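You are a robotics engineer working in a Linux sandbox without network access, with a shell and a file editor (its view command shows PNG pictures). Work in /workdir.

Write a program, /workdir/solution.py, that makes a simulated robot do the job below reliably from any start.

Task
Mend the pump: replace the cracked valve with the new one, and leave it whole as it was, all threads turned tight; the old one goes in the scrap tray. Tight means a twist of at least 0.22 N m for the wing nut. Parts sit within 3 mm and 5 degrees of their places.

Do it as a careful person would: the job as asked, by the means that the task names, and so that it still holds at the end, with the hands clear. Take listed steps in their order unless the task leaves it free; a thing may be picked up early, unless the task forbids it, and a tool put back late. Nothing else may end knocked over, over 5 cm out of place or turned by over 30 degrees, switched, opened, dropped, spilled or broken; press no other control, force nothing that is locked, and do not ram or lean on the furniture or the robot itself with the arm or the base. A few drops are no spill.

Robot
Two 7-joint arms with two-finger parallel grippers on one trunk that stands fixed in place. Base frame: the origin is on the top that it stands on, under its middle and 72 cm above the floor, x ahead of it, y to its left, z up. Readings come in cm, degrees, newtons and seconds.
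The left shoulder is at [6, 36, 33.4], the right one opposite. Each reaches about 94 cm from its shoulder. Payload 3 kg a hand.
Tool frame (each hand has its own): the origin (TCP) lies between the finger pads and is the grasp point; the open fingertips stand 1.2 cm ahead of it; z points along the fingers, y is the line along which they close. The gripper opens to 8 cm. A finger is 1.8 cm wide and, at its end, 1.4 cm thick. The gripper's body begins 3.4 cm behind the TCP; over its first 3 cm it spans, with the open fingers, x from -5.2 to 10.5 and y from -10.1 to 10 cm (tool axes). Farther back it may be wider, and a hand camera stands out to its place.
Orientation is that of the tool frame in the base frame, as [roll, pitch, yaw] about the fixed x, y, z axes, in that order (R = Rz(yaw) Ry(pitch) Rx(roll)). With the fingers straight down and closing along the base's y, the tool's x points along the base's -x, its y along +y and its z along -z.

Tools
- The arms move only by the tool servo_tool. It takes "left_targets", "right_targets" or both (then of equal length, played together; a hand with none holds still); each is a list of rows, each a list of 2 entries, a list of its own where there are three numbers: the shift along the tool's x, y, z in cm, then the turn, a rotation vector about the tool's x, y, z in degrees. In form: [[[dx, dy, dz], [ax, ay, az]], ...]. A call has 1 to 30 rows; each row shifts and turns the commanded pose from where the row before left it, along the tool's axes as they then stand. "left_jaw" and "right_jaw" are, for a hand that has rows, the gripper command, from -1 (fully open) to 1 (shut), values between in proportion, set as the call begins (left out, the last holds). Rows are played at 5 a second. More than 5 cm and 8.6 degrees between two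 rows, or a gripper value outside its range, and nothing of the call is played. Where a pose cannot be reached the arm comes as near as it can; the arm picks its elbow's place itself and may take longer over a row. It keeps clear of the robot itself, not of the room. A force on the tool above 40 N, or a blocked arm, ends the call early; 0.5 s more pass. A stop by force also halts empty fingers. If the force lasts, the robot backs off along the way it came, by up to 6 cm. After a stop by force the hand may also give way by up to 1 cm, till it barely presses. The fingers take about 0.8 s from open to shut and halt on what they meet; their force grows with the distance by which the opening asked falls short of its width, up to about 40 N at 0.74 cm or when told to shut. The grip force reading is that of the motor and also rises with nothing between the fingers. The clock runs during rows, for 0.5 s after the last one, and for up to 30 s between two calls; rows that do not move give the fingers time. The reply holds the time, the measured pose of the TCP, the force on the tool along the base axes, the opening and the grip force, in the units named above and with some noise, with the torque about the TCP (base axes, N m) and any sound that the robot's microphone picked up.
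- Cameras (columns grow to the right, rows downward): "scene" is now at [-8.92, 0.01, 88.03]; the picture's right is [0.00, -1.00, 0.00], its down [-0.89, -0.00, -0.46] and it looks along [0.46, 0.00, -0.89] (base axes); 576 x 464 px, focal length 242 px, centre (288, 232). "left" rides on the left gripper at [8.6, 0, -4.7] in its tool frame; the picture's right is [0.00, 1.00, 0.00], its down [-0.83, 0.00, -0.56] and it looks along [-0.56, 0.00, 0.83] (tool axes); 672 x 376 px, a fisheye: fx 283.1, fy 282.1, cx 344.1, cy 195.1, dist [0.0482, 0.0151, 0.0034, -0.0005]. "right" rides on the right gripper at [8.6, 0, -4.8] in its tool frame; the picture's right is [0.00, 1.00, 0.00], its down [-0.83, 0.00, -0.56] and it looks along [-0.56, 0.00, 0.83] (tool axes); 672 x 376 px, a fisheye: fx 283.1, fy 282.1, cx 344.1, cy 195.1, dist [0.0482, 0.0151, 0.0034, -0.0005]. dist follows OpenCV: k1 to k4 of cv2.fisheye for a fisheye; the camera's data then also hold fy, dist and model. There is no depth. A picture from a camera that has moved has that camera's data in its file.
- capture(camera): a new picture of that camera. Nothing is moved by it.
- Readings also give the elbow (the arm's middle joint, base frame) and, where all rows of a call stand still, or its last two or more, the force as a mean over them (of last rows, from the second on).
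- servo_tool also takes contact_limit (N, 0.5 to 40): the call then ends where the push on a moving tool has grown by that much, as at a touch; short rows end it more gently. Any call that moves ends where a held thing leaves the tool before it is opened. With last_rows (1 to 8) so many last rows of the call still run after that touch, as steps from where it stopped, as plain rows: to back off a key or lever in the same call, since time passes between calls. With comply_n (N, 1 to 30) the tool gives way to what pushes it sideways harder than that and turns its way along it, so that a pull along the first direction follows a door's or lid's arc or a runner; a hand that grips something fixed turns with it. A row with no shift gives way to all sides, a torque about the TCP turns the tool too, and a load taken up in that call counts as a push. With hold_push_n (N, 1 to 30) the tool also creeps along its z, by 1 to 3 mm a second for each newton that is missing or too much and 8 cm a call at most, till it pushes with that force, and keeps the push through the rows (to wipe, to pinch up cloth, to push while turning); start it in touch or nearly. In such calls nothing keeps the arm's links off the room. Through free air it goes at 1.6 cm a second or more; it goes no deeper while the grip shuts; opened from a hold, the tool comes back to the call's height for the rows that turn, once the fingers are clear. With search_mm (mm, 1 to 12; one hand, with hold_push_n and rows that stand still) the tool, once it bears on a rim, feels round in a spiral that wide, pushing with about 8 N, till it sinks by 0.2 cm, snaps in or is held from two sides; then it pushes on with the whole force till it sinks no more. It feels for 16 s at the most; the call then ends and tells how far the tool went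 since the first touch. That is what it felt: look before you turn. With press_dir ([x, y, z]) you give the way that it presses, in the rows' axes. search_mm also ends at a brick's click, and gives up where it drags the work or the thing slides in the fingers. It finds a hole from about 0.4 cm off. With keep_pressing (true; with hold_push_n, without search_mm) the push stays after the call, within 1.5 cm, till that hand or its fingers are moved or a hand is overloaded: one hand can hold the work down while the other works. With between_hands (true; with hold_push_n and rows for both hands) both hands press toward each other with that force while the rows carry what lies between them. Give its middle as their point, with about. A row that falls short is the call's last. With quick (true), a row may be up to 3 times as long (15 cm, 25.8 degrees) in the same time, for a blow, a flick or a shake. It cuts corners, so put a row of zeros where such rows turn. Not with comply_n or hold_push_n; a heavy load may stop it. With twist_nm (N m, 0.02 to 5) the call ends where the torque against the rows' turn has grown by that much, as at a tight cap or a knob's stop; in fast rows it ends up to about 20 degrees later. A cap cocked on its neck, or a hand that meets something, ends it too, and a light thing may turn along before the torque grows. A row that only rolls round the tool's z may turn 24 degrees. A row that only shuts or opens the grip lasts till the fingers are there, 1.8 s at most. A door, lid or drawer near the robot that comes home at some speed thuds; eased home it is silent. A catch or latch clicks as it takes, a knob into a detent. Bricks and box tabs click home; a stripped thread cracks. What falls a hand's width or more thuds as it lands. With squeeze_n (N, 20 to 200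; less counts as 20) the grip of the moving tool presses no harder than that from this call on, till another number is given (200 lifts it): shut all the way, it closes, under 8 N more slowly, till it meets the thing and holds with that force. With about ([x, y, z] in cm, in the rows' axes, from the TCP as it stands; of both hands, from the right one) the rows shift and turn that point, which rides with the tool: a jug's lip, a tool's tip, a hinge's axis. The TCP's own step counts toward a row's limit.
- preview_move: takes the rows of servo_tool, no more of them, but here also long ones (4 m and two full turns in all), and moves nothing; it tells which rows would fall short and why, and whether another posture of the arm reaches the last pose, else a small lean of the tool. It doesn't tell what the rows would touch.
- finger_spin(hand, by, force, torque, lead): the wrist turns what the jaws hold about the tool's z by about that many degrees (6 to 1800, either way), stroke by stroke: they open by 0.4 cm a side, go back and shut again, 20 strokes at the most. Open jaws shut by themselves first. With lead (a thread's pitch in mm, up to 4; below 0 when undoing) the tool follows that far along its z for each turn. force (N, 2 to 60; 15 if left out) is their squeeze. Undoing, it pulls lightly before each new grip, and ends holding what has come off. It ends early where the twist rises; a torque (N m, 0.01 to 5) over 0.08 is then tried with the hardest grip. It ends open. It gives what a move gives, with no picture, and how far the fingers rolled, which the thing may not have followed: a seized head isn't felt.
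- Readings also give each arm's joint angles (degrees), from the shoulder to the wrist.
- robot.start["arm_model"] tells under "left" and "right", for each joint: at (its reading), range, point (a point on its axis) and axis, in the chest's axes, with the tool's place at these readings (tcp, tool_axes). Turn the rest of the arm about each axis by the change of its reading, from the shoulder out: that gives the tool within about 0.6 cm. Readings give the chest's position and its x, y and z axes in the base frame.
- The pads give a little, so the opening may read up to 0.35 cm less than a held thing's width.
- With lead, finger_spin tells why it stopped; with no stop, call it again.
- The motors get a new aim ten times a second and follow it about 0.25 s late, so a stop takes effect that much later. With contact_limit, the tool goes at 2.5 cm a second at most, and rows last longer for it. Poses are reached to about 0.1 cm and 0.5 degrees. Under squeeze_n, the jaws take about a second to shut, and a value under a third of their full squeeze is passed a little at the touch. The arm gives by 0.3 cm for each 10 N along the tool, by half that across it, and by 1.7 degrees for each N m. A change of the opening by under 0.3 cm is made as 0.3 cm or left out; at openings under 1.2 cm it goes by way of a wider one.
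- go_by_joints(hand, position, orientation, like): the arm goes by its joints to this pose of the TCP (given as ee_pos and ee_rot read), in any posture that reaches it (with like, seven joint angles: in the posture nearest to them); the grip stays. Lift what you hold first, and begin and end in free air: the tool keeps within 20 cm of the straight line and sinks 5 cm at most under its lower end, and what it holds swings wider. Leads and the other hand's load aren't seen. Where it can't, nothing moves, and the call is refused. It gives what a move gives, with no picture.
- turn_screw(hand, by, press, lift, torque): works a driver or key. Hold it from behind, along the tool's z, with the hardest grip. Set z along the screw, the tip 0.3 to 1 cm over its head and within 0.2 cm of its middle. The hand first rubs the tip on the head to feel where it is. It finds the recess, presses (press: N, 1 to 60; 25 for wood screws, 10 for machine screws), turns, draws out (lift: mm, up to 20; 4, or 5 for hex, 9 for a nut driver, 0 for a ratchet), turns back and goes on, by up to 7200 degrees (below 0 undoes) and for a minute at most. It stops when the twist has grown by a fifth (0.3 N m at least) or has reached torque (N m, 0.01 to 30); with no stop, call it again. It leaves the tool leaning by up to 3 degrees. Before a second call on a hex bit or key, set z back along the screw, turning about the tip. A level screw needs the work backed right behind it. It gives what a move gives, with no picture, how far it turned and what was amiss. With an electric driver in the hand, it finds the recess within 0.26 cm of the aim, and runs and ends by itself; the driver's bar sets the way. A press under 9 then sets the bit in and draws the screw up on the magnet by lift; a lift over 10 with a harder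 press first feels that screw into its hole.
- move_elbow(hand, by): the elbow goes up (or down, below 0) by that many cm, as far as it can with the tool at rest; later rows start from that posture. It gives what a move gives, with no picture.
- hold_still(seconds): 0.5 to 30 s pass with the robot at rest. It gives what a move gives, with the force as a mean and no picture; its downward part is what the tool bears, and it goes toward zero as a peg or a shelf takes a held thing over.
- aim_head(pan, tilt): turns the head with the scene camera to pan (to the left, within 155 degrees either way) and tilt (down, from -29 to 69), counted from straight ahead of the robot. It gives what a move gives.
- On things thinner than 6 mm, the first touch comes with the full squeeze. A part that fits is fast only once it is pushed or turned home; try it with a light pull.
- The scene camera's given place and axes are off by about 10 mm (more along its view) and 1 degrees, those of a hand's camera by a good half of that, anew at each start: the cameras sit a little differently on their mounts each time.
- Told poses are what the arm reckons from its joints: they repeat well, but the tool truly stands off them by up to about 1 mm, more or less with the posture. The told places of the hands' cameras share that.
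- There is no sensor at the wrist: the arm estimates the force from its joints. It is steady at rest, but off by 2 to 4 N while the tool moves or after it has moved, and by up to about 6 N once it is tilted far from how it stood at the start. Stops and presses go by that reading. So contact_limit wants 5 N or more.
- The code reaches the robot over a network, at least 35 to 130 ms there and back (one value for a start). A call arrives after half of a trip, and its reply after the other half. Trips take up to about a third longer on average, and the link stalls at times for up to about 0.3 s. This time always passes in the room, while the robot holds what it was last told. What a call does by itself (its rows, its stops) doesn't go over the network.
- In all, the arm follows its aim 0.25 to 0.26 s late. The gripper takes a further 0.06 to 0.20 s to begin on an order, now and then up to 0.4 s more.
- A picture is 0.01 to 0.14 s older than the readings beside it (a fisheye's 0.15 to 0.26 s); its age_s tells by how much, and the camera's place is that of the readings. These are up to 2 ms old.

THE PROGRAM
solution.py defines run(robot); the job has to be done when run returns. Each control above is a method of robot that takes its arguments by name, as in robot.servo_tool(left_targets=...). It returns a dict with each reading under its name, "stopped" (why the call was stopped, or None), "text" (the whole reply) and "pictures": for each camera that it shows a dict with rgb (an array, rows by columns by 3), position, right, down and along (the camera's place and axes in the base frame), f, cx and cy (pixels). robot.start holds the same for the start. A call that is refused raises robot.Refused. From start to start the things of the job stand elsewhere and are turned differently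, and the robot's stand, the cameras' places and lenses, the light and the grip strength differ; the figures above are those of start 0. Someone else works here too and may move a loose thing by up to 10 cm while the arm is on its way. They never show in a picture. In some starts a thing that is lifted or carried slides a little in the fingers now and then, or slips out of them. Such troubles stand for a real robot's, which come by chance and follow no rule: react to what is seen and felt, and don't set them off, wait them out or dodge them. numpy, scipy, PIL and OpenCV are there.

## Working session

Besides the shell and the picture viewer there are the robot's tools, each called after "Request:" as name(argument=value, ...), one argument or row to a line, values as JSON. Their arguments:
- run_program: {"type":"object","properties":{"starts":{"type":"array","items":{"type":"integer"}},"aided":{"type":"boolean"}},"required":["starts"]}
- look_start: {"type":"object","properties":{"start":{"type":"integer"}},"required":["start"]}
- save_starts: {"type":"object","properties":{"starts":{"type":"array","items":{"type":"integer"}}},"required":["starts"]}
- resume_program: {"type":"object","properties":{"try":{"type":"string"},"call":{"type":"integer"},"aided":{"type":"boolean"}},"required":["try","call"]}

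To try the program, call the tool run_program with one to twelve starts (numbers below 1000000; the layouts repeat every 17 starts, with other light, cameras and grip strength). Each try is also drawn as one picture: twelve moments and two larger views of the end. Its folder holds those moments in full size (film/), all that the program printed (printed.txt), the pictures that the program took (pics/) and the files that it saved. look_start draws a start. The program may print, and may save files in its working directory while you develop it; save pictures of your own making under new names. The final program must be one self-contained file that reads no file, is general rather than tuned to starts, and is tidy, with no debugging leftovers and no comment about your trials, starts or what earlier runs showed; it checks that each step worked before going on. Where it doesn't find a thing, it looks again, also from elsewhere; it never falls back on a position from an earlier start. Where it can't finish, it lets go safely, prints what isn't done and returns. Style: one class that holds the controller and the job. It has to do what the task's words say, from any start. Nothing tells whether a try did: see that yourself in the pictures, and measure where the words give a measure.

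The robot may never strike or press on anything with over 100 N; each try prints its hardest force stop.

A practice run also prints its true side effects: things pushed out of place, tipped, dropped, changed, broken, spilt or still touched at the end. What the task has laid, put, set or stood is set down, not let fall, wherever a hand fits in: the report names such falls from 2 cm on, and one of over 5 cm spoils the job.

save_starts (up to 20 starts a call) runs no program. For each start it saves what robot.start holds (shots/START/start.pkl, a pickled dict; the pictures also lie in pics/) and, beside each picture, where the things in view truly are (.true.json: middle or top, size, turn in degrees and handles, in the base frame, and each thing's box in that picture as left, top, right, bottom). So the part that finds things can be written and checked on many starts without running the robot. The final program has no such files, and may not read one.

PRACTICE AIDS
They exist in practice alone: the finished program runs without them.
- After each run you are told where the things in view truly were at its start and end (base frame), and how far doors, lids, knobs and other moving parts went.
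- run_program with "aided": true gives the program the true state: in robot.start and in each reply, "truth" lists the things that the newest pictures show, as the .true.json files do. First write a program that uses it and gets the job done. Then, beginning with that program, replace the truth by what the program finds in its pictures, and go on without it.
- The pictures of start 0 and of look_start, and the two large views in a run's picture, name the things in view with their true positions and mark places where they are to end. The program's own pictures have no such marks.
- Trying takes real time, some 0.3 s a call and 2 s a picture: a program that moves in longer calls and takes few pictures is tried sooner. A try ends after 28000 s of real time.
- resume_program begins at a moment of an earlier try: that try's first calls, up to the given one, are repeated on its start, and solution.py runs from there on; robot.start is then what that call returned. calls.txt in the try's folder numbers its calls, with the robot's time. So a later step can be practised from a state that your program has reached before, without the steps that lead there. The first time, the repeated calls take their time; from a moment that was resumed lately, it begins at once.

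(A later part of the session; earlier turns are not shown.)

```bash
cd /workdir; sed -n '/^#6[0-9] /,/^#170 /p' runs/048_start171/log.txt | grep -v "hold_still\|capture" | cut -c1-190 | head -150
```

```text
#62 87.1 approach<approach<pick 15 {'right_jaw': 0.1} p[37.03, -20.86, 10.99] r[-180.0, 0.2, 176.5] F[-0.9, 1.3, -0.4] Tz0.09 w3.5 g0.1 q[ -4  -5  32 166   8  18  24]  
#63 88.4 go_by_joints<raise_elbow<approach go_by_joints {'hand': 'right'} p[37.02, -20.85, 10.99] r[-180.0, 0.2, 176.6] F[-1.4, 0.2, -1.0] Tz0.08 w3.5 g0.1 q[ 11  -5  16 166   4  18  27]  
#64 89.6 go_by_joints<raise_elbow<approach go_by_joints {'hand': 'right'} p[37.02, -20.87, 10.99] r[180.0, 0.2, 176.5] F[-1.2, 0.4, 0.7] Tz0.0 w3.5 g0.0 q[ 20  -4   6 166   1  18  29]  
      reach [ 36.99 -20.9    4.94] yaw 357 lean [0. 0.] room 1.8 of 80 cpu 0.6
   view_67 right new[17.4,-2.5,1.1]/149/0 barrel[8.9,15.0,12.6]/-90/0 plunger[36.9,-19.1,2.8]/179/85 nut[12.0,21.4,20.1]/-90/0 nut[12.0,8.6,20.1]/-90/0 scrap[4.0,-21.0,0.4]/0/0 tray[4.0,-21.
      locate ? span (2, 2, 0) -> [  36.82  -17.04    8.35   -0.06    0.31 -173.64] score 0.02 share 0.15 cpu 0.5
      locate ? span (2, 2, 0) -> [ 36.71 -19.45   2.81  84.68  -3.97  -3.18] score 0.19 share 0.43 cpu 0.3
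      locate ? span (2, 2, 0) -> [ 37.05 -19.44   2.83  81.7  -22.94  20.1 ] score 0.29 share 0.67 cpu 0.3
      locate ? span (2, 2, 0) -> [ 36.96 -19.17   2.83  83.68  18.27 -29.56] score 0.16 share 0.36 cpu 0.3
      locate ? span (2, 2, 0) -> [ 36.71 -19.45   2.78  74.18 -46.46  44.3 ] score 0.16 share 0.46 cpu 0.3
      locate ? span (2, 2, 0) -> [ 36.96 -19.19   2.86  78.53  40.76 -53.92] score 0.16 share 0.37 cpu 0.3
      sight plunger [ 37.57 -11.14   1.99] yaw -0 tilt 84 upset
#68 93.7 move<settle<take 1  p[37.04, -21.03, 10.99] r[180.0, 0.1, 176.6] F[-1.6, 0.2, 0.8] Tz0.0 w3.5 g0.2 q[ 20  -4   6 166   1  18  28]  
#69 94.7 move<take<pick 2  p[36.9, -21.04, 7.95] r[-180.0, 0.1, 176.5] F[-0.7, 0.7, -0.3] Tz0.1 w3.5 g0.0 q[ 20   3   6 166  -2  12  31]  
#70 96.4 take<pick<bring 3 {'contact_limit': 12} p[37.02, -21.0, 4.95] r[-179.9, -0.3, 176.9] F[-0.7, 0.7, -0.1] Tz0.21 w3.5 g0.0 q[ 21  10   3 164  -5   6  33]  
#71 97.6 take<pick<bring 1 {'right_jaw': 1.0} p[37.04, -20.99, 4.98] r[-179.8, -0.2, 176.9] F[-0.4, 1.0, -0.3] Tz0.18 w1.26 g32.5 q[ 21  10   3 164  -6   6  33]  
GRIP z 10.1 yaw -3 w 1.26
#72 98.6 move<rise<pick 2  p[36.97, -21.02, 8.0] r[-179.8, -0.2, 176.9] F[-1.7, 1.0, -2.9] Tz0.12 w1.26 g33.4 q[ 19   3   6 165  -2  12  30]  
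   view_74 right new[17.4,-2.5,1.1]/149/0 barrel[8.9,15.0,12.6]/-90/0 plunger[36.8,-18.8,6.1]/177/91 nut[12.0,21.4,20.1]/-90/0 nut[12.0,8.6,20.1]/-90/0 scrap[4.0,-21.0,0.4]/0/0 tray[4.0,-21.
      load expected at [ 37.51 -11.12   4.99  81.7  -22.94  20.1 ]
      locate ? span (0, 0, 0) -> [ -0.    -0.01   0.45  -1.33 -11.31   2.1 ] score 0.12 share 0.37 cpu 0.6
      load moved in hand by [ 0.   -0.01  0.    0.05  0.02  0.05]
#76 113.5 approach<approach<reach 12  p[43.46, -36.83, 8.98] r[179.6, 1.8, -119.7] F[0.9, 0.4, -3.0] Tz0.21 w1.26 g33.0 q[  1   4  -2 161   7  15 -68]  
      reach [ 43.39 -36.78   4.99] yaw 60 lean [-0.53 -1.75] room 4.0 of 1296 cpu 1.8
   view_79 right new[17.4,-2.5,1.1]/149/0 barrel[8.9,15.0,12.6]/-90/0 plunger[41.4,-35.8,7.1]/-120/92 nut[12.0,21.4,20.1]/-90/0 nut[12.0,8.6,20.1]/-90/0 scrap[4.0,-21.0,0.4]/0/0 tray[4.0,-21
      load expected at [ 34.9  -31.8    6.1   89.48  23.82  71.57]
      locate ? span (0, 0, 0) -> [ 0.03 -0.01  1.07 -0.4   2.06  1.53] score 0.11 share 0.30 cpu 0.6
      load moved in hand by [ 0.   -0.02 -0.   -0.27  0.29  0.2 ]
#80 117.4 set_down<put_aside<bring 4 {'contact_limit': 15} p[43.39, -36.79, 5.97] r[179.4, 2.1, -119.2] F[-1.5, 0.6, -1.5] Tz0.06 w1.26 g33.0 q[  0  10   1 160  12  10 -72]  
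#81 119.3 set_down<put_aside<bring 5 {'contact_limit': 6} p[43.35, -36.77, 4.98] r[179.8, 2.4, -119.2] F[-1.8, 1.1, 0.2] Tz0.07 w1.26 g32.6 q[ -2  12   2 160  14   7 -74] STOP stopped in row
#82 120.3 set_jaws<let_go<set_down 1 {'right_jaw': 0.23} p[43.35, -36.78, 4.97] r[179.9, 2.4, -119.2] F[-0.1, 1.1, -0.3] Tz0.01 w3.04 g0.1 q[ -2  12   2 160  14   7 -74]  
#83 121.5 move<let_go<set_down 3  p[43.23, -36.97, 11.01] r[179.9, 2.4, -119.2] F[-1.3, 1.5, -0.2] Tz-0.03 w3.04 g0.0 q[  0  -1  -1 162   7  18 -68]  
   view_85 right new[17.4,-2.5,1.1]/149/0 barrel[8.9,15.0,12.6]/-90/0 plunger[40.8,-36.0,2.8]/-116/85 nut[12.0,21.4,20.1]/-90/0 nut[12.0,8.6,20.1]/-90/0 scrap[4.0,-21.0,0.4]/0/0 tray[4.0,-21
      locate ? span (13, 13, 0) -> [ 34.15 -30.94   8.36  -0.75  -0.12 127.82] score 0.11 share 0.17 cpu 0.7
      locate ? span (13, 13, 0) -> [ 40.9  -36.28   2.88  75.67  44.63  48.99] score 0.20 share 0.33 cpu 0.6
      locate ? span (13, 13, 0) -> [ 41.26 -36.11   2.75  89.13  23.68  72.38] score 0.29 share 0.69 cpu 0.6
      locate ? span (13, 13, 0) -> [ 40.94 -35.97   2.86  59.6   63.07  23.84] score 0.19 share 0.40 cpu 0.6
      locate ? span (13, 13, 0) -> [ 40.72 -36.69   2.8   98.86  -0.31  94.78] score 0.15 share 0.34 cpu 0.6
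      locate ? span (13, 13, 0) -> [ 40.91 -36.59   2.88  44.5   70.65  -2.17] score 0.15 share 0.36 cpu 0.6
      sight plunger [ 34.07 -31.95   1.92] yaw 64 tilt 84 upset
#87 130.9 approach<approach<pick 16 {'right_jaw': 0.1} p[45.36, -38.43, 9.44] r[-179.7, -7.8, 149.9] F[-0.6, 1.7, -0.6] Tz0.11 w3.66 g0.0 q[  0   6  -4 152   8  28  20]  
      reach [ 44.65 -38.     3.51] yaw 330 lean [-0.  8.] room 0.9 of 80 cpu 0.6
   view_90 right new[17.4,-2.5,1.1]/149/0 barrel[8.9,15.0,12.6]/-90/0 plunger[40.8,-36.0,2.8]/-116/85 nut[12.0,21.4,20.1]/-90/0 nut[12.0,8.6,20.1]/-90/0 scrap[4.0,-21.0,0.4]/0/0
      locate ? span (2, 2, 0) -> [ 42.38 -36.86   8.33  -0.05   0.1  104.01] score 0.08 share 0.15 cpu 0.6
      locate ? span (2, 2, 0) -> [ 41.14 -36.22   2.84  76.17  44.42  48.37] score 0.30 share 0.62 cpu 0.3
      locate ? span (2, 2, 0) -> [ 41.15 -36.23   2.82  89.9   22.17  74.04] score 0.46 share 0.73 cpu 0.3
      locate ? span (2, 2, 0) -> [ 41.17 -36.2    2.8   60.2   61.19  24.37] score 0.30 share 0.64 cpu 0.3
      locate ? span (2, 2, 0) -> [ 41.15 -36.24   2.76  99.53   0.11  94.69] score 0.35 share 0.66 cpu 0.3
      locate ? span (2, 2, 0) -> [ 41.16 -36.18   2.84  42.29  73.82  -0.01] score 0.33 share 0.65 cpu 0.3
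      sight plunger [ 33.95 -32.08   1.99] yaw 64 tilt 84 upset
#91 135.3 move<take<pick 2  p[44.95, -38.33, 6.54] r[179.9, -8.1, 150.0] F[-1.6, 1.0, 0.5] Tz0.09 w3.66 g0.1 q[  0  11  -3 152  11  24  17]  
#92 137.1 take<pick<bring 3 {'contact_limit': 12} p[44.57, -38.13, 3.56] r[179.9, -8.0, 150.6] F[-1.9, 0.6, -1.5] Tz0.13 w3.66 g0.1 q[ -1  17  -1 152  13  19  15]  
#93 138.2 take<pick<bring 1 {'right_jaw': 1.0} p[44.58, -38.13, 3.58] r[179.9, -8.0, 150.6] F[-1.9, 0.8, -1.1] Tz0.12 w0.71 g32.1 q[ -1  17  -1 152  13  19  15]  
GRIP z 12.3 yaw -29 w 0.71
#94 139.2 move<rise<pick 2  p[44.47, -38.13, 6.59] r[179.9, -7.9, 150.6] F[0.1, 1.3, -1.8] Tz-0.02 w0.7 g32.7 q[  0  11  -3 153  10  23  17]  
   view_96 right new[17.4,-2.5,1.1]/149/0 barrel[8.9,15.0,12.6]/-90/0 plunger[40.8,-36.0,5.7]/-116/84 nut[12.0,21.4,20.1]/-90/0 nut[12.0,8.6,20.1]/-90/0 scrap[4.0,-21.0,0.4]/0/0 tray[4.0,-21
      load expected at [ 33.86 -32.06   5.07  89.99  22.42  73.7 ]
      locate ? span (0, 0, 0) -> [ 0.    0.01  0.03  0.23 -0.93 -1.51] score 0.38 share 0.63 cpu 0.7
      load moved in hand by [ 0.    0.01  0.03  0.58 -0.9  -1.17]
#98 154.3 approach<approach<reach 23  p[42.67, -39.26, 16.31] r[174.9, 75.3, -147.4] F[-2.6, 0.8, -3.6] Tz-0.24 w0.7 g33.3 q[  19   -2  -50  167  107   70 -165]  
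#99 155.6 go_by_joints<raise_elbow<approach go_by_joints {'hand': 'right'} p[42.68, -39.27, 16.3] r[174.7, 75.3, -147.5] F[-3.6, 0.0, -3.9] Tz-0.3 w0.7 g32.9 q[  19   -2  -50  167  107   70 
#100 156.9 go_by_joints<raise_elbow<approach go_by_joints {'hand': 'right'} p[42.68, -39.27, 16.3] r[174.7, 75.3, -147.5] F[-3.5, 0.3, -3.9] Tz-0.3 w0.7 g33.2 q[  19   -2  -50  167  107   70
#101 158.4 go_by_joints<raise_elbow<approach go_by_joints {'hand': 'right'} p[42.69, -39.3, 16.3] r[174.8, 75.3, -147.5] F[-4.1, 0.3, -3.6] Tz-0.32 w0.7 g33.6 q[   1   -1  -32  167  107   70
#102 159.7 go_by_joints<raise_elbow<approach go_by_joints {'hand': 'right'} p[42.68, -39.27, 16.29] r[174.7, 75.3, -147.5] F[-4.0, 0.6, -3.6] Tz-0.34 w0.7 g33.0 q[   1   -1  -32  167  107   
#103 161.9 go_by_joints<raise_elbow<approach go_by_joints {'hand': 'right'} p[42.69, -39.28, 16.33] r[174.7, 75.3, -147.5] F[-3.3, 0.7, -3.7] Tz-0.23 w0.7 g32.4 q[ -24   -1   -7  167  107   
      reach [ 42.66 -39.22  12.34] yaw 38 lean [ -0.83 -75.45] room 2.6 of 1296 cpu 1.6
   view_106 right new[17.4,-2.5,1.1]/149/0 barrel[8.9,15.0,12.6]/-90/0 plunger[42.9,-38.9,12.0]/-25/1 nut[12.0,21.4,20.1]/-90/0 nut[12.0,8.6,20.1]/-90/0 scrap[4.0,-21.0,0.4]/0/0
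      load expected at [ 42.95 -38.97   3.99   0.48  -0.25 159.79]
      locate ? span (0, 0, 0) -> [-0.   -0.    0.06 -0.21 -1.    3.77] score 0.22 share 0.26 cpu 0.7
      load moved in hand by [-0.01 -0.    0.05  0.75 -0.55  0.24]
#107 166.0 set_down<put_aside<bring 3 {'contact_limit': 15} p[42.58, -39.2, 13.27] r[176.8, 75.1, -144.4] F[-3.3, 0.8, -3.5] Tz-0.28 w0.7 g33.0 q[ -24    7   -7  165  108   73 -171]  
#108 167.4 set_down<put_aside<bring 4 {'contact_limit': 6} p[42.66, -39.31, 12.43] r[176.1, 74.8, -145.0] F[-3.9, 0.8, -0.3] Tz-0.24 w0.7 g32.9 q[ -24    9   -7  164  108   74 -172]  
#109 168.3 set_jaws<let_go<set_down 1 {'right_jaw': 0.38} p[42.64, -39.32, 12.31] r[176.1, 74.8, -145.0] F[-4.1, 0.9, -1.2] Tz-0.34 w2.5 g0.0 q[ -24    9   -7  164  108   74 -172]  
#110 169.5 move<let_go<set_down 3  p[38.09, -42.92, 13.92] r[176.3, 74.8, -145.0] F[-2.4, 0.9, -0.7] Tz-0.3 w2.5 g0.0 q[ -30    4  -14  168   95   75 -170]  
   view_112 right new[17.4,-2.5,1.1]/149/0 barrel[8.9,15.0,12.6]/-90/0 plunger[42.7,-38.9,8.1]/-24/0 nut[12.0,21.4,20.1]/-90/0 nut[12.0,8.6,20.1]/-90/0 scrap[4.0,-21.0,0.4]/0/0 tray[4.0,-21.
      locate ? span (13, 13, 0) -> [ 42.9  -38.92   8.44  -0.55   0.02  68.67] score 0.21 share 0.70 cpu 0.6
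      locate ? span (13, 13, 0) -> [ 52.86 -31.67   2.88  49.93 -86.14 -92.55] score 0.06 share 0.18 cpu 0.5
      locate ? span (13, 13, 0) -> [ 50.11 -27.02   2.85  27.19 -88.58 -70.7 ] score 0.06 share 0.14 cpu 0.5
      locate ? span (13, 13, 0) -> [  51.44  -42.46    2.81   66.46  -94.52 -126.32] score 0.09 share 0.16 cpu 0.5
      locate ? span (13, 13, 0) -> [ 54.87 -35.7    2.84 -21.63 -90.62 -68.36] score 0.08 share 0.15 cpu 0.5
      locate ? span (13, 13, 0) -> [ 54.51 -40.03   2.92 -91.69  70.06 125.19] score 0.12 share 0.18 cpu 0.5
      sight plunger [ 42.98 -38.97   0.  ] yaw -111 tilt 0 
#114 182.0 approach<approach<pick 30 {'right_jaw': 0.1} p[42.9, -39.14, 20.7] r[178.8, -2.2, 73.6] F[-0.6, -0.6, -0.3] Tz0.08 w3.6 g0.1 q[-43 -25  42 160  28  41  81]  
#115 183.0 approach<approach<pick 2 {'right_jaw': 0.1} p[43.01, -39.04, 20.9] r[-179.9, 0.0, 68.5] F[-1.4, 0.3, -0.5] Tz0.11 w3.6 g0.0 q[-46 -25  44 158  26  43  88]  
#116 184.2 go_by_joints<raise_elbow<approach go_by_joints {'hand': 'right'} p[43.02, -39.02, 20.93] r[-179.9, -0.1, 68.5] F[0.1, 1.0, -1.8] Tz0.04 w3.6 g0.1 q[-32 -21  29 159  16  41  95]  
#117 185.4 go_by_joints<raise_elbow<approach go_by_joints {'hand': 'right'} p[43.01, -39.01, 20.91] r[-179.9, -0.1, 68.5] F[-0.2, 0.7, -1.0] Tz0.07 w3.6 g0.0 q[-19 -20  16 159   8  40 101]  
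#118 186.6 go_by_joints<raise_elbow<approach go_by_joints {'hand': 'right'} p[43.03, -39.03, 20.95] r[-179.9, -0.1, 68.5] F[-1.4, 0.4, -0.1] Tz0.14 w3.6 g0.0 q[ -5 -19   1 159   0  40 106]  
      reach [ 42.98 -38.97  14.9 ] yaw 249 lean [0. 0.] room 1.6 of 45 cpu 1.1
   view_121 right new[17.4,-2.5,1.1]/149/0 barrel[8.9,15.0,12.6]/-90/0 plunger[42.7,-38.9,8.1]/-24/0 nut[12.0,21.4,20.1]/-90/0 nut[12.0,8.6,20.1]/-90/0 scrap[4.0,-21.0,0.4]/0/0
      locate ? span (2, 2, 0) -> [ 42.74 -39.03   8.36  -0.01  -0.04 156.33] score 0.44 share 0.87 cpu 0.4
      sight plunger [ 42.72 -38.99   0.  ] yaw -24 tilt 0 
#123 192.2 approach<approach<pick 14 {'right_jaw': 0.1} p[42.71, -39.0, 20.82] r[-179.9, -0.2, 156.2] F[-0.4, 1.5, -1.8] Tz0.17 w3.6 g0.1 q[  7 -20 -13 160  -7  40  24]  
      reach [ 42.72 -38.99  14.9 ] yaw 336 lean [0. 0.] room 1.6 of 45 cpu 0.4
   view_126 right new[17.4,-2.5,1.1]/149/0 barrel[8.9,15.0,12.6]/-90/0 plunger[42.7,-38.9,8.1]/-24/0 nut[12.0,21.4,20.1]/-90/0 nut[12.0,8.6,20.1]/-90/0 scrap[4.0,-21.0,0.4]/0/0
      locate ? span (2, 2, 0) -> [ 42.79 -39.02   8.35  -0.07  -0.04 155.63] score 0.43 share 0.85 cpu 0.4
      sight plunger [ 42.78 -38.98   0.  ] yaw -24 tilt 0 
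#127 195.0 move<take<pick 2  p[42.75, -38.98, 17.9] r[-179.9, -0.2, 156.1] F[0.3, 0.8, -0.8] Tz-0.07 w3.6 g0.1 q[  7 -15 -13 161  -6  34  24]  
#128 196.7 take<pick<topple 4 {'contact_limit': 12} p[42.84, -39.0, 14.91] r[179.8, 0.3, 155.6] F[-0.3, -0.1, -0.1] Tz0.23 w3.6 g0.1 q[  8  -9 -14 162  -5  27  23]  
#129 197.9 take<pick<topple 1 {'right_jaw': 1.0} p[42.84, -39.0, 14.92] r[179.8, 0.3, 155.1] F[0.9, 0.3, 0.2] Tz0.17 w1.72 g33.1 q[  8  -9 -14 162  -5  27  23]  
#130 198.9 move<rise<pick 2  p[42.76, -38.98, 17.94] r[179.8, 0.3, 155.1] F[-0.8, 1.5, -1.9] Tz0.17 w1.72 g33.0 q[  7 -15 -13 161  -6  33  24]  
#132 204.4 approach<approach<reach 21  p[36.6, -20.14, 18.44] r[-167.7, -20.3, -108.2] F[-2.5, 0.9, -2.6] Tz0.21 w1.72 g32.7 q[ 31 -15   5 159 -28  48 -18]  
      reach [ 36.63 -20.18  14.47] yaw 76 lean [11.61 20.6 ] room 4.0 of 12 cpu 0.7
#134 206.2 set_down<topple<<module> 3 {'contact_limit': 15} p[36.64, -20.21, 15.48] r[-167.3, -20.0, -108.5] F[-1.6, 0.8, -2.2] Tz0.16 w1.72 g32.6 q[ 29 -10   5 160 -32  43 -13]  
#135 207.8 set_down<topple<<module> 5 {'contact_limit': 6} p[36.61, -20.19, 14.4] r[-167.5, -20.4, -108.5] F[-1.6, -0.5, -0.9] Tz0.24 w1.72 g33.0 q[ 29  -8   5 159 -33  42 -12]  
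#136 208.8 set_jaws<let_go<set_down 1 {'right_jaw': 0.12} p[36.63, -20.18, 14.43] r[-167.5, -20.3, -108.5] F[0.0, 0.7, -0.4] Tz0.04 w3.5 g0.1 q[ 29  -8   5 159 -33  42 -12]  
#137 210.2 move<let_go<set_down 4  p[36.02, -17.8, 19.87] r[-167.5, -20.3, -108.4] F[-1.1, -0.1, 1.3] Tz0.17 w3.5 g0.2 q[ 32 -15   7 156 -25  52 -17]  
   view_140 right new[17.4,-2.5,1.1]/149/0 barrel[8.9,15.0,12.6]/-90/0 plunger[34.6,-17.4,2.8]/12/85 nut[12.0,21.4,20.1]/-90/0 nut[12.0,8.6,20.1]/-90/0 scrap[4.0,-21.0,0.4]/0/0 tray[4.0,-21.
      locate ? span (13, 13, 0) -> [ 34.71 -19.91   8.36  -0.58  -0.61 100.54] score 0.09 share 0.30 cpu 0.5
      locate ? span (13, 13, 0) -> [  34.64  -17.      2.81    9.14 -113.45 -126.38] score 0.32 share 0.72 cpu 0.5
      locate ? span (13, 13, 0) -> [  34.29  -17.08    2.82  -12.1  -102.38 -107.48] score 0.33 share 0.58 cpu 0.5
      locate ? span (13, 13, 0) -> [ 34.62 -17.01   2.82 -39.26 104.66 123.1 ] score 0.30 share 0.71 cpu 0.5
      locate ? span (13, 13, 0) -> [ 34.65 -17.     2.75 -39.22 -87.31 -86.43] score 0.32 share 0.70 cpu 0.5
      locate ? span (13, 13, 0) -> [ 34.6  -17.01   2.79 -60.1   81.18 101.47] score 0.32 share 0.74 cpu 0.5
      sight plunger [ 36.25 -25.16   1.89] yaw -180 tilt 84 upset
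#142 224.7 approach<approach<pick 29 {'right_jaw': 0.1} p[34.06, -14.15, 9.54] r[-179.8, -8.1, 101.3] F[-0.6, 1.8, -0.5] Tz0.19 w3.5 g0.0 q[ 32   0   9 164  32  14  89]  
      reach [ 33.87 -13.31   3.55] yaw 281 lean [0. 8.] room 0.6 of 80 cpu 0.5
   view_145 right new[17.4,-2.5,1.1]/149/0 barrel[8.9,15.0,12.6]/-90/0 plunger[34.6,-17.4,2.8]/12/85 nut[12.0,21.4,20.1]/-90/0 nut[12.0,8.6,20.1]/-90/0 scrap[4.0,-21.0,0.4]/0/0 tray[4.0,-21.
      locate ? span (2, 2, 0) -> [ 36.77 -19.23   8.36   0.25   0.26  18.  ] score 0.00 share 0.18 cpu 0.5
      locate ? span (2, 2, 0) -> [  34.82  -17.07    2.86    7.25 -112.24 -120.62] score 0.30 share 0.59 cpu 0.3
      locate ? span (2, 2, 0) -> [  34.74  -17.09    2.78  -15.5  -103.78 -108.96] score 0.30 share 0.67 cpu 0.3
      locate ? span (2, 2, 0) -> [ 34.71 -17.11   2.81 -39.2  105.54 122.45] score 0.30 share 0.62 cpu 0.3
      locate ? span (2, 2, 0) -> [ 34.74 -17.09   2.76 -39.97 -87.24 -85.92] score 0.30 share 0.65 cpu 0.3
      locate ? span (2, 2, 0) -> [ 34.69 -17.1    2.81 -58.68  83.66 102.91] score 0.30 share 0.64 cpu 0.3
      sight plunger [ 36.3  -25.26   1.96] yaw -166 tilt 84 upset
#146 228.9 move<take<pick 2  p[34.05, -13.83, 6.54] r[179.9, -7.7, 101.0] F[-0.1, 0.5, -2.4] Tz0.18 w3.5 g0.0 q[ 32   8  11 162  40   8  82]  
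#147 230.6 take<pick<bring 4 {'contact_limit': 12} p[33.98, -13.38, 3.49] r[179.9, -8.2, 101.1] F[-1.7, 0.6, 1.0] Tz0.08 w3.5 g0.0 q[ 26  16  19 159  50   2  74]  
#148 231.8 take<pick<bring 1 {'right_jaw': 1.0} p[33.98, -13.38, 3.49] r[179.9, -8.3, 101.1] F[-1.5, 0.3, 0.9] Tz0.07 w0.68 g32.8 q[ 26  16  20 159  50   2  74]  
GRIP z 12.2 yaw -79 w 0.68
#149 232.8 move<rise<pick 2  p[33.98, -13.36, 6.56] r[179.9, -8.2, 101.1] F[-0.2, 1.4, -1.2] Tz-0.02 w0.22 g0.1 q[ 32   8  13 162  42   8  82]  
#150 233.3 back_off<<module><_run_code 2  p[33.96, -13.34, 6.72] r[179.9, -8.2, 101.1] F[0.5, 0.6, -0.1] Tz0.07 w0.0 g25.1 q[ 32   8  12 162  41   8  82] STOP stopped in row 1 (right hand): 
   view_152 right new[17.4,-2.5,1.1]/149/0 barrel[8.9,15.0,12.6]/-90/0 plunger[35.1,-18.0,2.8]/17/85 nut[12.0,21.4,20.1]/-90/0 nut[12.0,8.6,20.1]/-90/0 scrap[4.0,-21.0,0.4]/0/0 tray[4.0,-21.
      locate ? span (13, 13, 0) -> [ 36.36 -12.68   8.35  -0.06  -0.49  80.86] score 0.03 share 0.16 cpu 0.7
      locate ? span (13, 13, 0) -> [  35.64  -17.64    2.94   26.2  -104.93 -112.05] score 0.26 share 0.42 cpu 0.6
      locate ? span (13, 13, 0) -> [  35.1   -17.67    2.81  -12.96 -105.14 -107.28] score 0.33 share 0.72 cpu 0.6
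      locate ? span (13, 13, 0) -> [ 35.13 -17.68   2.8  -44.39 105.14 124.83] score 0.24 share 0.45 cpu 0.6
      locate ? span (13, 13, 0) -> [ 35.07 -17.63   2.74 -38.29 -87.33 -84.96] score 0.22 share 0.45 cpu 0.6
      locate ? span (13, 13, 0) -> [ 36.43 -17.98   2.89 -92.21  69.23 125.45] score 0.17 share 0.30 cpu 0.6
      sight plunger [ 36.95 -25.79   2.16] yaw -165 tilt 86 upset
#154 245.8 approach<approach<pick 30 {'right_jaw': 0.1} p[33.99, -13.05, 9.42] r[-180.0, -7.9, -76.9] F[-0.6, 2.8, -0.4] Tz0.07 w3.6 g0.0 q[ 34   2   5 160 -19  23 -46]  
      reach [ 34.18 -13.89   3.48] yaw 103 lean [0. 8.] room 1.1 of 80 cpu 0.6
   view_157 right new[17.4,-2.5,1.1]/149/0 barrel[8.9,15.0,12.6]/-90/0 plunger[35.1,-18.0,2.8]/17/85 nut[12.0,21.4,20.1]/-90/0 nut[12.0,8.6,20.1]/-90/0 scrap[4.0,-21.0,0.4]/0/0 tray[4.0,-21.
      locate ? span (2, 2, 0) -> [ 34.68 -16.31   8.36  -0.24   0.11  33.93] score 0.04 share 0.13 cpu 0.6
      locate ? span (2, 2, 0) -> [  35.14  -17.62    2.86   14.08 -112.95 -123.43] score 0.24 share 0.52 cpu 0.3
      locate ? span (2, 2, 0) -> [  35.12  -17.63    2.85  -10.18 -104.1  -107.62] score 0.27 share 0.70 cpu 0.3
      locate ? span (2, 2, 0) -> [ 35.09 -17.64   2.87 -43.63 105.61 124.26] score 0.26 share 0.57 cpu 0.3
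      locate ? span (2, 2, 0) -> [ 35.13 -17.63   2.83 -36.58 -88.17 -83.06] score 0.27 share 0.58 cpu 0.3
      locate ? span (2, 2, 0) -> [ 35.11 -17.64   2.88 -62.33  82.55 104.43] score 0.27 share 0.53 cpu 0.3
      sight plunger [ 37.21 -25.68   2.06] yaw -163 tilt 85 upset
#158 249.9 move<settle<take 1  p[33.89, -13.06, 9.41] r[-180.0, -8.4, -75.1] F[-0.1, -0.8, 1.5] Tz0.12 w3.6 g0.0 q[ 34   2   5 160 -20  23 -46]  
#159 250.9 move<take<pick 2  p[33.91, -13.53, 6.49] r[-180.0, -7.9, -75.1] F[-1.2, 0.5, -0.3] Tz0.09 w3.6 g0.0 q[ 34   8   3 159 -27  17 -42]  
```

```bash
cd /workdir; cat src/a_shapes.py
```

```text
"""Mends the rain barrel pump with the right arm; the left one fetches what the right one cannot reach.

The pump is taken apart (plunger, wing nuts, barrel), the cracked valve goes into the scrap tray,
the new one into the seat, and the pump is put together again in the leaflet's order.

Things are found by their colour and then located by fitting the edges of simple solid models to the
pictures. Moves are checked against a model of both arms and of what stands on the table before they
are played. Lengths are in cm, angles in degrees, and poses are 4x4 matrices in the base frame.
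"""
from collections import namedtuple
from contextlib import suppress
from functools import lru_cache, partial
from itertools import compress, islice, product

import cv2
import numpy as np
from scipy.optimize import least_squares
from scipy.spatial import ConvexHull, cKDTree
from scipy.spatial.transform import Rotation

# ------------------------------------------------------------------------------------------ poses


def pose(x=0.0, y=0.0, z=0.0, rx=0.0, ry=0.0, rz=0.0):
    """A pose from a shift and a rotation vector."""
    out = np.eye(4)
    out[:3, :3] = Rotation.from_rotvec([rx, ry, rz], degrees=True).as_matrix()
    out[:3, 3] = x, y, z
    return out


def twist(frame):
    """The shift and the rotation vector of a pose, as six numbers."""
    return np.r_[frame[:3, 3], Rotation.from_matrix(frame[:3, :3]).as_rotvec(degrees=True)]


def inv(frame):
    return np.linalg.inv(frame)


def apply(frame, points):
    """Points given in a frame (or in each of several frames), in the frame's parent."""
    turned = np.asarray(points, float) @ np.swapaxes(frame[..., :3, :3], -1, -2)
    return turned + (frame[:3, 3] if frame.ndim == 2 else frame[..., None, :3, 3])


def unit(vectors):
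    return vectors / (np.linalg.norm(vectors, axis=-1, keepdims=True) + 1e-12)


def bearing(vector):
    return np.degrees(np.arctan2(vector[1], vector[0]))


def wrap(angle, period=360.0):
    return (angle + period / 2) % period - period / 2


def tilt_of(frame):
    return np.degrees(np.arccos(np.clip(frame[2, 2], -1, 1)))


def hand_at(point, yaw, pitch=0.0, roll=0.0):
    """Fingers down at a point, the camera looking toward yaw; pitch leans about the closing axis."""
    return pose(*point[:3], rz=yaw) @ pose(ry=180) @ pose(rx=roll, ry=pitch)


def up(frame, height):
    return pose(z=height) @ frame


def nudged(frame, change):
    """The frame shifted, and turned about its own origin, along the base axes."""
    return pose(*(frame[:3, 3] + change[:3]), *change[3:]) @ pose(*-frame[:3, 3]) @ frame


def apart(first, second):
    """The distance and the angle between two poses."""
    change = twist(inv(first) @ second)
    return np.linalg.norm(change[:3]), np.linalg.norm(change[3:])


def close(first, second, distance, angle):
    return bool(np.all(np.less(apart(first, second), (distance, angle))))


def level_gap(first, second):
    """The distance between two poses as seen from above."""
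    return np.linalg.norm((first - second)[:2, 3])


def lattice(spans, step):
    """Points a step apart that reach so far to both sides along x, y and z."""
    axes = [step * np.arange(-round(span / step), round(span / step) + 1) for span in spans]
    return np.stack(np.meshgrid(*axes, indexing='ij'), -1).reshape(-1, 3)


# ----------------------------------------------------------------------------------------- models
# The pump's frame lies on the table under the barrel: x runs through the tie rods, y along the spout.
# A loose part has its origin in the middle of its underside.

ROD_X, ROD_TOP = 6.4, 20.33

Piece = namedtuple('Piece', 'corners edges sides planes colour')


def piece(corners, colour=''):
    """A convex piece: its edges, the two faces at each edge, and all its faces."""
    hull = ConvexHull(corners)
    faces = hull.equations
    found = np.array([(triangle[k - 1], triangle[k - 2], i, other)
                      for i, triangle in enumerate(hull.simplices)
                      for k, other in enumerate(hull.neighbors[i])
                      if other > i and faces[i, :3] @ faces[other, :3] < 0.9999])
    return Piece(corners[hull.vertices], corners[found[:, :2]], faces[found[:, 2:]],
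                 np.unique(faces.round(5), axis=0), colour)


def drum(radius, bottom, top, x=0.0, y=0.0, sides=32):
    angles = np.arange(sides) * 2 * np.pi / sides
    radius *= 1 + np.pi ** 2 / (3 * sides ** 2)
    return np.array([(x + radius * np.cos(a), y + radius * np.sin(a), z) for z in (bottom, top) for a in angles])


def block(xs, ys, zs):
    return np.array([(x, y, z) for x in xs for y in ys for z in zs], float)


def hole(radius, z, x=0.0):
    """The rim of a hole, drawn on the face at height z."""
    return piece(drum(radius, z - 0.03, z + 0.002, x))


def placed(model, frame):
    return [piece(apply(frame, part.corners), part.colour) for part in model]


WING = ((0.75, 0.3), (1.47, 0.8), (1.89, 1.98), (1.63, 2.35), (1.13, 2.35), (0.75, 1.1))
KNOB = np.r_[drum(1.3, 0.34, 1.82), drum(1.09, 1.82, 2.04)]
MODELS = {
    'board': [piece(block((-9.46, 9.46), (-5.46, 5.46), (0, 1.74)), 'wood')],
    'foot': [piece(drum(4.58, 1.74, 2.3), 'green'),
             piece(np.vstack([block((-x, x), (-y, y), (4.27, 4.96))
                              for x, y in ((1.2, 3.03), (7.36, 1.29), (7.74, 0.8))]), 'green'),
             piece(drum(3.45, 4.96, 5.84), 'green'), hole(2.61, 5.84),
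             *(piece(drum(0.4, 5.4, ROD_TOP, x, sides=16)) for x in (-ROD_X, ROD_X))],
    'barrel': [piece(drum(2.5, 0, 11.0), 'brass'),
               piece(drum(3.08, 11.0, 14.5), 'green'), hole(2.48, 14.5),
               piece(block((-7.85, 7.85), (-1.36, 1.36), (12.58, 13.5)), 'green'),
               *(hole(0.51, 13.5, x) for x in (-ROD_X, ROD_X)),
               piece(drum(0.81, 2.5, 7.4, y=12.2, sides=16)[:, [0, 2, 1]], 'green'),
               piece(drum(0.78, 9.4, 11.4, y=8.4, sides=16), 'green')],
    'plunger': [piece(drum(2.12, 0, 1.5), 'orange'), piece(drum(0.3, 1.5, 14.5, sides=12)),
                piece(drum(3.0, 10.0, 10.37), 'green'),
                piece(np.r_[drum(0.9, -3.3, 3.3, x=15.15, sides=20),
                            drum(0.6, -3.6, 3.6, x=15.15, sides=20)][:, ::-1], 'wood')],
    'nut': [piece(drum(0.845, 0, 1.1, sides=24), 'brass'), hole(0.42, 1.1),
            *(piece(np.array([(side * x, y, z) for x, z in WING for y in (-0.19, 0.19)]), 'brass')
              for side in (-1, 1))],
    'old valve': [piece(drum(2.5, 0, 0.34), 'rubber'), piece(KNOB, 'rust')],
    'new valve': [piece(drum(2.5, 0, 0.34), 'orange'), piece(KNOB), hole(1.09, 2.04)],
    'tray': [piece(np.vstack([drum(0.9, 0, 2.15, x, y, 16) for x in (-5.05, 5.05) for y in (-4.0, 4.0)]), 'steel')],
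    'leaflet': [piece(np.r_[block((-21, 21), (9.4, 9.6), (0,)), block((-21, 21), (-5.6, -5.4), (26.5,))], 'paper'),
                piece(block((-21, 21), (-9.6, 9.4), (0, 0.1)))],
    'finger': [piece(block((-0.95, 0.95), (0, 1.5), (-0.7, 1.25))),
               piece(np.r_[block((-1, 1), (0.8, 1.8), (-0.6,)), block((-1.1, 1.1), (1.4, 3.0), (-3.4,))])],
}
```

```bash
cd /workdir; cat src/c_arm.py; cat dev/mockfall.py
```

```text
# -------------------------------------------------------------------------------------------- arm

SHOULDER, LEFT_SHOULDER = np.array([6.0, -36.0, 0.0]), np.array([6.0, 36.0, 0.0])
LINKS = ((0, 33.4, 0), (0, 0, -90), (0, 31.6, 90), (8.25, 0, 90), (-8.25, 38.4, -90), (0, 0, 90), (8.8, 0, 90))
JOINT_SIGN, JOINT_ZERO = np.array([1, 1, 1, -1, 1, -1, 1]), np.array([0, 0, 0, 0, 0, 180, 45])
FLANGE = pose(z=20.7, rz=135)
MIRROR = np.diag([1.0, -1.0, 1.0, 1.0])
# The arm's hull as rows of balls: link (8 is the hand), first centre, last centre, radius, number
HULL = (
    (0, (0, 0, 3), (0, 0, 12), 6.6, 3), (0, (-9, -3, 3), (-9, 3, 3), 6.4, 2), (0, (-5, -3, 3), (-5, 3, 3), 6.4, 2),
    (1, (0, 0, -19), (0, 0, -13), 5.6, 2), (1, (0, -1.8, -9.7), (0, -7.4, 0), 5.6, 4),
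    (1, (0, -3, 0), (0, -1, -5), 5.6, 2), (2, (0, 0, 7.4), (0, -13, 0), 5.6, 5), (2, (0, 0, 3), (0, -5, 1), 5.6, 2),
    (2, (0, -16, 0), (0, -19, 0), 5.6, 2), (3, (0, 0, -10), (8.25, 5.6, 0), 5.6, 5),
    (3, (8.25, 2, 0), (4, 1, -5), 5.6, 2), (4, (0, 0, 5.6), (-8.25, 10, 0), 5.6, 5), (4, (0, 0, 2), (-4, 5, 1), 5.6, 2),
    (5, (0, 0, -26), (0, 0, -22), 5.6, 2), (5, (0, 3, -18), (0, 3, -18), 5.4, 1),
    (5, (0, 6.5, -14), (0, 9, -5), 3.8, 4), (5, (0, 5.5, 0), (0, 8, 0), 5.2, 2), (6, (0, 0, 0), (8.8, 0, 0), 5.1, 4),
    (6, (8.8, 3.9, 0), (8.8, 3.9, 0), 4.8, 1), (7, (0, 0, 4), (0, 0, 7.5), 4.6, 2),
    (7, (3.3, 3.3, 8.3), (5.5, 5.5, 8.5), 2.5, 2), (8, (0, -7.7, -5.9), (0, 7.7, -5.9), 2.7, 9),
    (8, (0, -7.5, -8.2), (0, 7.5, -8.2), 3.1, 7), (8, (-3.9, 0, -5.5), (-3.9, 0, -7), 2.4, 2),
    (8, (9.2, 0, -5.8), (9.2, 0, -5.8), 2.3, 1), (8, (3.5, 0, -8.7), (7, 0, -6.9), 1.0, 4))
BALL_LINK = np.concatenate([[link] * count for link, *_, count in HULL])
BALL_CENTRE = np.concatenate([np.linspace(first, last, count) for _, first, last, _, count in HULL])
BALL_RADIUS = np.concatenate([[radius] * count for *_, radius, count in HULL])
BALL_CORNERS = unit(np.array([v for v in block(*[(-1, 0, 1)] * 3) if v.any()]))
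MAST = [drum(5, 0, 6.5), drum(4, 6, 9), block((-9.5, 7.6), (-2.6, 2.6), (8.3, 11.3)),
        apply(pose(-1, 0, 11, ry=-11.5), drum(1.8, 0, 66, sides=12))]


def sided(hand, frame):
    """A pose as it is for the right hand, or mirrored for the left one."""
    return frame if hand == 'right' else MIRROR @ frame @ MIRROR


def link_frames(joints):
    """The frames of the right arm's foot, seven links and tool, for any array of joint readings."""
    angles = np.radians(np.asarray(joints, float) * JOINT_SIGN + JOINT_ZERO)
    frames = [np.broadcast_to(pose(*SHOULDER), (*angles.shape[:-1], 4, 4))]
    for (across, along, bend), angle in zip(LINKS, np.moveaxis(angles, -1, 0)):
        turn = np.zeros_like(frames[0]) + np.eye(4)
        turn[..., 0, 0] = turn[..., 1, 1] = np.cos(angle)
        turn[..., 0, 1], turn[..., 1, 0], turn[..., 2, 3] = -np.sin(angle), np.sin(angle), along
        frames.append(frames[-1] @ pose(x=across, rx=bend) @ turn)
    return np.stack([*frames, frames[-1] @ FLANGE], -3)


def ball_centres(frames):
    return apply(frames[..., BALL_LINK, :, :], BALL_CENTRE[:, None])[..., 0, :]


def tips_height(hand):
    """The height of the lowest corner of the fingertips."""
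    return apply(hand, [(-0.95, 0, 1.2), (0.95, 0, 1.2)])[:, 2].min()


def body_height(hand):
    """The height of the lowest point of the hand's body."""
    return (apply(hand, BALL_CENTRE)[:, 2] - BALL_RADIUS)[BALL_LINK == 8].min()


def follow(joints, targets, limits, rounds):
    """The joints with which each arm reaches its target by the least motion, and whether it does."""
    for _ in range(rounds):
        frames = link_frames(joints)
        tool, axes = frames[:, 8], frames[:, 1:8, :3, 2] * JOINT_SIGN[:, None]
        slopes = np.concatenate([np.cross(axes, tool[:, None, :3, 3] - frames[:, 1:8, :3, 3]) / 20, axes], 2)
        turn = Rotation.from_matrix(targets[:, :3, :3] @ np.swapaxes(tool[:, :3, :3], 1, 2))
        error = np.c_[(targets - tool)[:, :3, 3] / 20, turn.as_rotvec()]
        damped = np.swapaxes(slopes, 1, 2) @ slopes + 1e-3 * np.eye(6)
        step = (slopes @ np.linalg.solve(damped, error[..., None]))[..., 0]
        step *= 0.4 / np.abs(step).max(1, keepdims=True).clip(0.4)
        joints = (joints + np.degrees(step)).clip(limits[:, 0] + 3, limits[:, 1] - 3)
    return joints, np.linalg.norm(error, axis=1) < 0.01


def heading(frame):
    """The yaw that hand_at would have been given for this pose of the hand."""
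    return bearing(frame[:3, 1]) - 90


def rough_posture(frame):
    """Joints near those that reach this pose with the elbow up."""
    toward = bearing(apply(frame, (0, 0, -20)) - SHOULDER)
    return [toward, 15, 0, 135, 0, 30, (toward - heading(frame) + 225) % 360 - 225]


def wrist_strain(frame):
    """A cost that grows as the last joint would near an end of its range in this pose."""
    return ((rough_posture(frame)[6] + 45) / 125) ** 4


def straight(start, end, step=4.0, turn=8.0):
    """The poses of a straight move, one for each row."""
    spin = twist(inv(start) @ end)[3:]
    count = max(np.linalg.norm((end - start)[:3, 3]) / step, np.linalg.norm(spin) / turn, 1)
    return [pose(*part * (end - start)[:3, 3]) @ start @ pose(0, 0, 0, *part * spin)
            for part in np.linspace(0, 1, int(np.ceil(count)) + 1)[1:]]


def descent(goal, height):
    return [up(goal, rest) for rest in np.linspace(height, 0, int(height / 4) + 2)]


def run_in(goal):
    """The hand's poses as it comes to a grip along its fingers."""
    return [goal @ pose(z=-rest) for rest in (6, 3, 0)]


def stroke(frame, grip, turn, step):
    """The hand's poses as it turns a thing clockwise."""
    return [frame @ pose(rz=-angle) @ grip for angle in range(0, turn + 1, step)]


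def orbit(hand, turns):
    """The hand's poses as the shut fingertips circle a nut's hub; turn 0 lies toward the hand's yaw."""
    angles = np.linspace(0, 2 * np.pi, 361)
    rim = np.c_[np.cos(angles), np.sin(angles)]
    path = np.sign(rim.round(6)) * (0.9, 1.4) + 1.25 * rim
    run = np.r_[0, np.cumsum(np.linalg.norm(np.diff(path, axis=0), axis=1))]
    points = np.transpose([np.interp(np.mod(turns, 1), run / run[-1], side) for side in (*path.T, 0 * run)])
    return [pose(*shift) @ hand for shift in apply(pose(rz=heading(hand)), points)]


def swing_over(start, end, turn, height, bulge, ledge=None):
    """The poses of a move round the shoulder: up to a height, across with a bulge ahead, and down.
    The hand's yaw changes by turn on the way across; its lean is reckoned from the shoulder.
    With a ledge, it keeps as low as the lower end except for that far from the higher one."""
    def numbers(frame, yaw):
        x, y, z = frame[:3, 3] - SHOULDER
        outward = pose(rz=bearing((x, y)))
        lean = twist(inv(outward) @ frame @ inv(hand_at((0, 0, 0), yaw)) @ outward)[3:]
        return np.r_[np.hypot(x, y), np.arctan2(y, x), z, yaw, lean]

    first, last = numbers(start, heading(start)), numbers(end, heading(start) + turn)
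    first[2], last[2] = max(first[2], height), max(last[2], height)
    length = np.linalg.norm((last - first)[:3] * (1, max(first[0], last[0]), 1)) + 2 * bulge
    path = [start]
    for part in np.linspace(0, 1, int(max(length / 4, (abs(turn) + np.linalg.norm((last - first)[4:])) / 8)) + 2):
        radius, angle, z, yaw, *lean = first + part * (last - first)
        if ledge:
            from_high_end = level_gap(start, end) * (part if first[2] > last[2] else 1 - part)
            z = np.interp(from_high_end, (ledge, ledge + 6), np.sort((first[2], last[2]))[::-1])
        outward = np.degrees(angle)
        frame = pose(*SHOULDER, rz=outward) @ pose(radius, 0, z, *lean) @ hand_at((0, 0, 0), yaw - outward)
        path += straight(path[-1], pose(x=bulge * np.sin(np.pi * part)) @ frame, 4.9, 8.5)
    return path[1:] + straight(path[-1], end)


def skin(corners, spacing):
    """Points all over the surface of a convex thing."""
    points = []
    for triangle in corners[ConvexHull(corners).simplices]:
        count = int(np.linalg.norm(triangle - triangle[[1, 2, 0]], axis=1).max() / spacing) + 1
        shares = np.array([(i, j, count - i - j) for i in range(count + 1) for j in range(count + 1 - i)])
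        points.append(shares @ triangle / count)
    points = np.concatenate(points)
    return points[np.unique((points / (0.6 * spacing)).round(), axis=0, return_index=True)[1]]


MAST_SURFACE = cKDTree(np.concatenate([skin(corners, 1.0) for corners in MAST]))
"""mockfall.py part n: planning of the recovery from random rests"""
import sys
exec(open('/workdir/dev/mock.py').read().split("def one(i)")[0])
ORDER=['plunger','near nut','far nut','barrel','old valve']
def one(a):
    name,k=a; rng=np.random.default_rng(k); m=M(k%17); m.survey(); m.log=[]
    for n in ORDER[:ORDER.index(name)+1] if name in ORDER else ORDER:
        m.fitted.remove(n); m.places[n]=pose(*PARTS[n].aside,0)@pose(x=-4*(n=='near nut'),y=-7*(n=='near nut'))
    m.seat_grips.update(plunger=[hand_at((0,0,14.9),0),hand_at((0,0,14.9),180)],barrel=[hand_at((0,0,12.9),y) for y in (42,138)],valve=[hand_at((0,0,2.35),y) for y in (0,6,-6,12)])
    if name=='new valve': m.places['old valve']=m.places['tray']
    rest=LOOSE[kind(name)].rests[k%len(LOOSE[kind(name)].rests)]; m.places.pop(name); tree=m.surface()
    while True:
        spot=(*(m.places['foot'][:2,3]+rng.uniform(*((((10,-55),(36,0)) if k<100 else ((-3,-22),(30,12))) if name=='plunger' else ((0,-30),(32,8))))),0); T=m.resting(name,pose(rz=rng.uniform(0,360))@pose(rx=rest[0])@pose(rz=rest[1]),spot); P=apply(T,m.skins[name])
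        if tree.query(P)[0].min()>.5 and MAST_SURFACE.query(P)[0].min()>.5 and m.floor(np.array(spot))==0: break
    m.places[name]=T; m.upset.add(name); m.slipped.add(name); m.trail=[m.tool]; t0=m.robot.t; seq=[]
    let_go=m.let_go
    def lg(w): n=m.held; m.tipped=False; let_go(w); seq.append('T'*m.tipped+f'{tilt_of(m.released[n]):.0f}')
    m.let_go=lg
    if '-d' in sys.argv:
        pick=m.pick
        def pk(n):
            P=m.places[n]; r,c=m.holds(n,P,0); r2,_=m.holds(n,P); t=[x for x in r if len(x)>3]
            print(k,P[:3,3],round(bearing(P[:3,0])),round(tilt_of(P)),'tips',len(t),'free',sum(len(x)>3 for x in r2),m.rooms_along(t,8,[n,'table']).round(1) if t else '',flush=True); pick(n)
        m.pick=pk
    head=f'{name} {k} rest {rest} at {np.round(spot[:2]-m.places["foot"][:2,3])} top {bearing(T[:3,2]):.0f}'
    try:
        try: m.bring(name,m.stands_aside,m.put_aside)
        except RuntimeError: seq.append('!'); m.back_off(); m.bring(name,m.stands_aside,m.put_aside)
        return f'ok {head} {seq} {m.robot.t-t0:.0f}s'
    except RuntimeError as e: return f'FAIL {head} {seq} {e} | '+' | '.join(l.split('NONE')[1] for l in m.log if 'NONE' in l)[:80]
if __name__=='__main__':
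    from multiprocessing import Pool
    ks=range(int(sys.argv[2])) if len(sys.argv)==3 else [int(x) for x in sys.argv[2:] if x[0]!='-']
    for r in Pool(2,maxtasksperchild=1).map(one,[(sys.argv[1].replace('_',' '),k) for k in ks],1): print(r)
```

```bash
cd /workdir; sed -n '/^#165 /,/^#182 /p' runs/048_start177/log.txt | grep -v "hold_still\|capture\|locate" | sed -E 's/new\[[^ ]* barrel\[[^ ]* //; s/ nut\[.*//' | cut -c1-330; grep -n "40\.\|force" runs/048_start177/log.txt | grep STOP | cut -c1-420
```

```text
223:#103 199.7 set_down<put_aside<bring 5 {'contact_limit': 6} p[43.17, -37.21, 5.19] r[-179.4, 15.9, -117.1] F[-0.1, 0.0, -4.2] Tz0.1 w1.25 g35.3 q[  22   14  -18  154   79   18 -135] STOP stopped in row 5 (right hand): the force on the tool changed by as much as was asked; the commanded pose now lies on the row's line, as far along as the tool got stopped in row 5 (right hand): the force on the tool changed by as m
304:#134 273.6 set_down<put_aside<bring 5 {'contact_limit': 6} p[41.72, -36.26, 12.31] r[-179.4, 77.0, -132.5] F[0.5, -1.2, 0.2] Tz0.06 w0.7 g35.3 q[  -4   12  -24  164  104   80 -174] STOP stopped in row 5 (right hand): the force on the tool changed by as much as was asked; the commanded pose now lies on the row's line, as far along as the tool got stopped in row 5 (right hand): the force on the tool changed by as m
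357:#172 330.6 take<pick<bring 3 {'contact_limit': 12} p[40.17, -6.32, 3.9] r[-179.7, 7.8, 10.7] F[0.8, -0.1, -2.8] Tz0.14 w3.5 g0.0 q[  36   22    4  140    6   24 -156] STOP stopped in row 3 (right hand): the force on the tool passed its limit at 40 N (the readings are from after the stop); the commanded pose is now the measured one stops so far: 1, the hardest at 40 N | stopped in row 3 (right hand): the force on 
```

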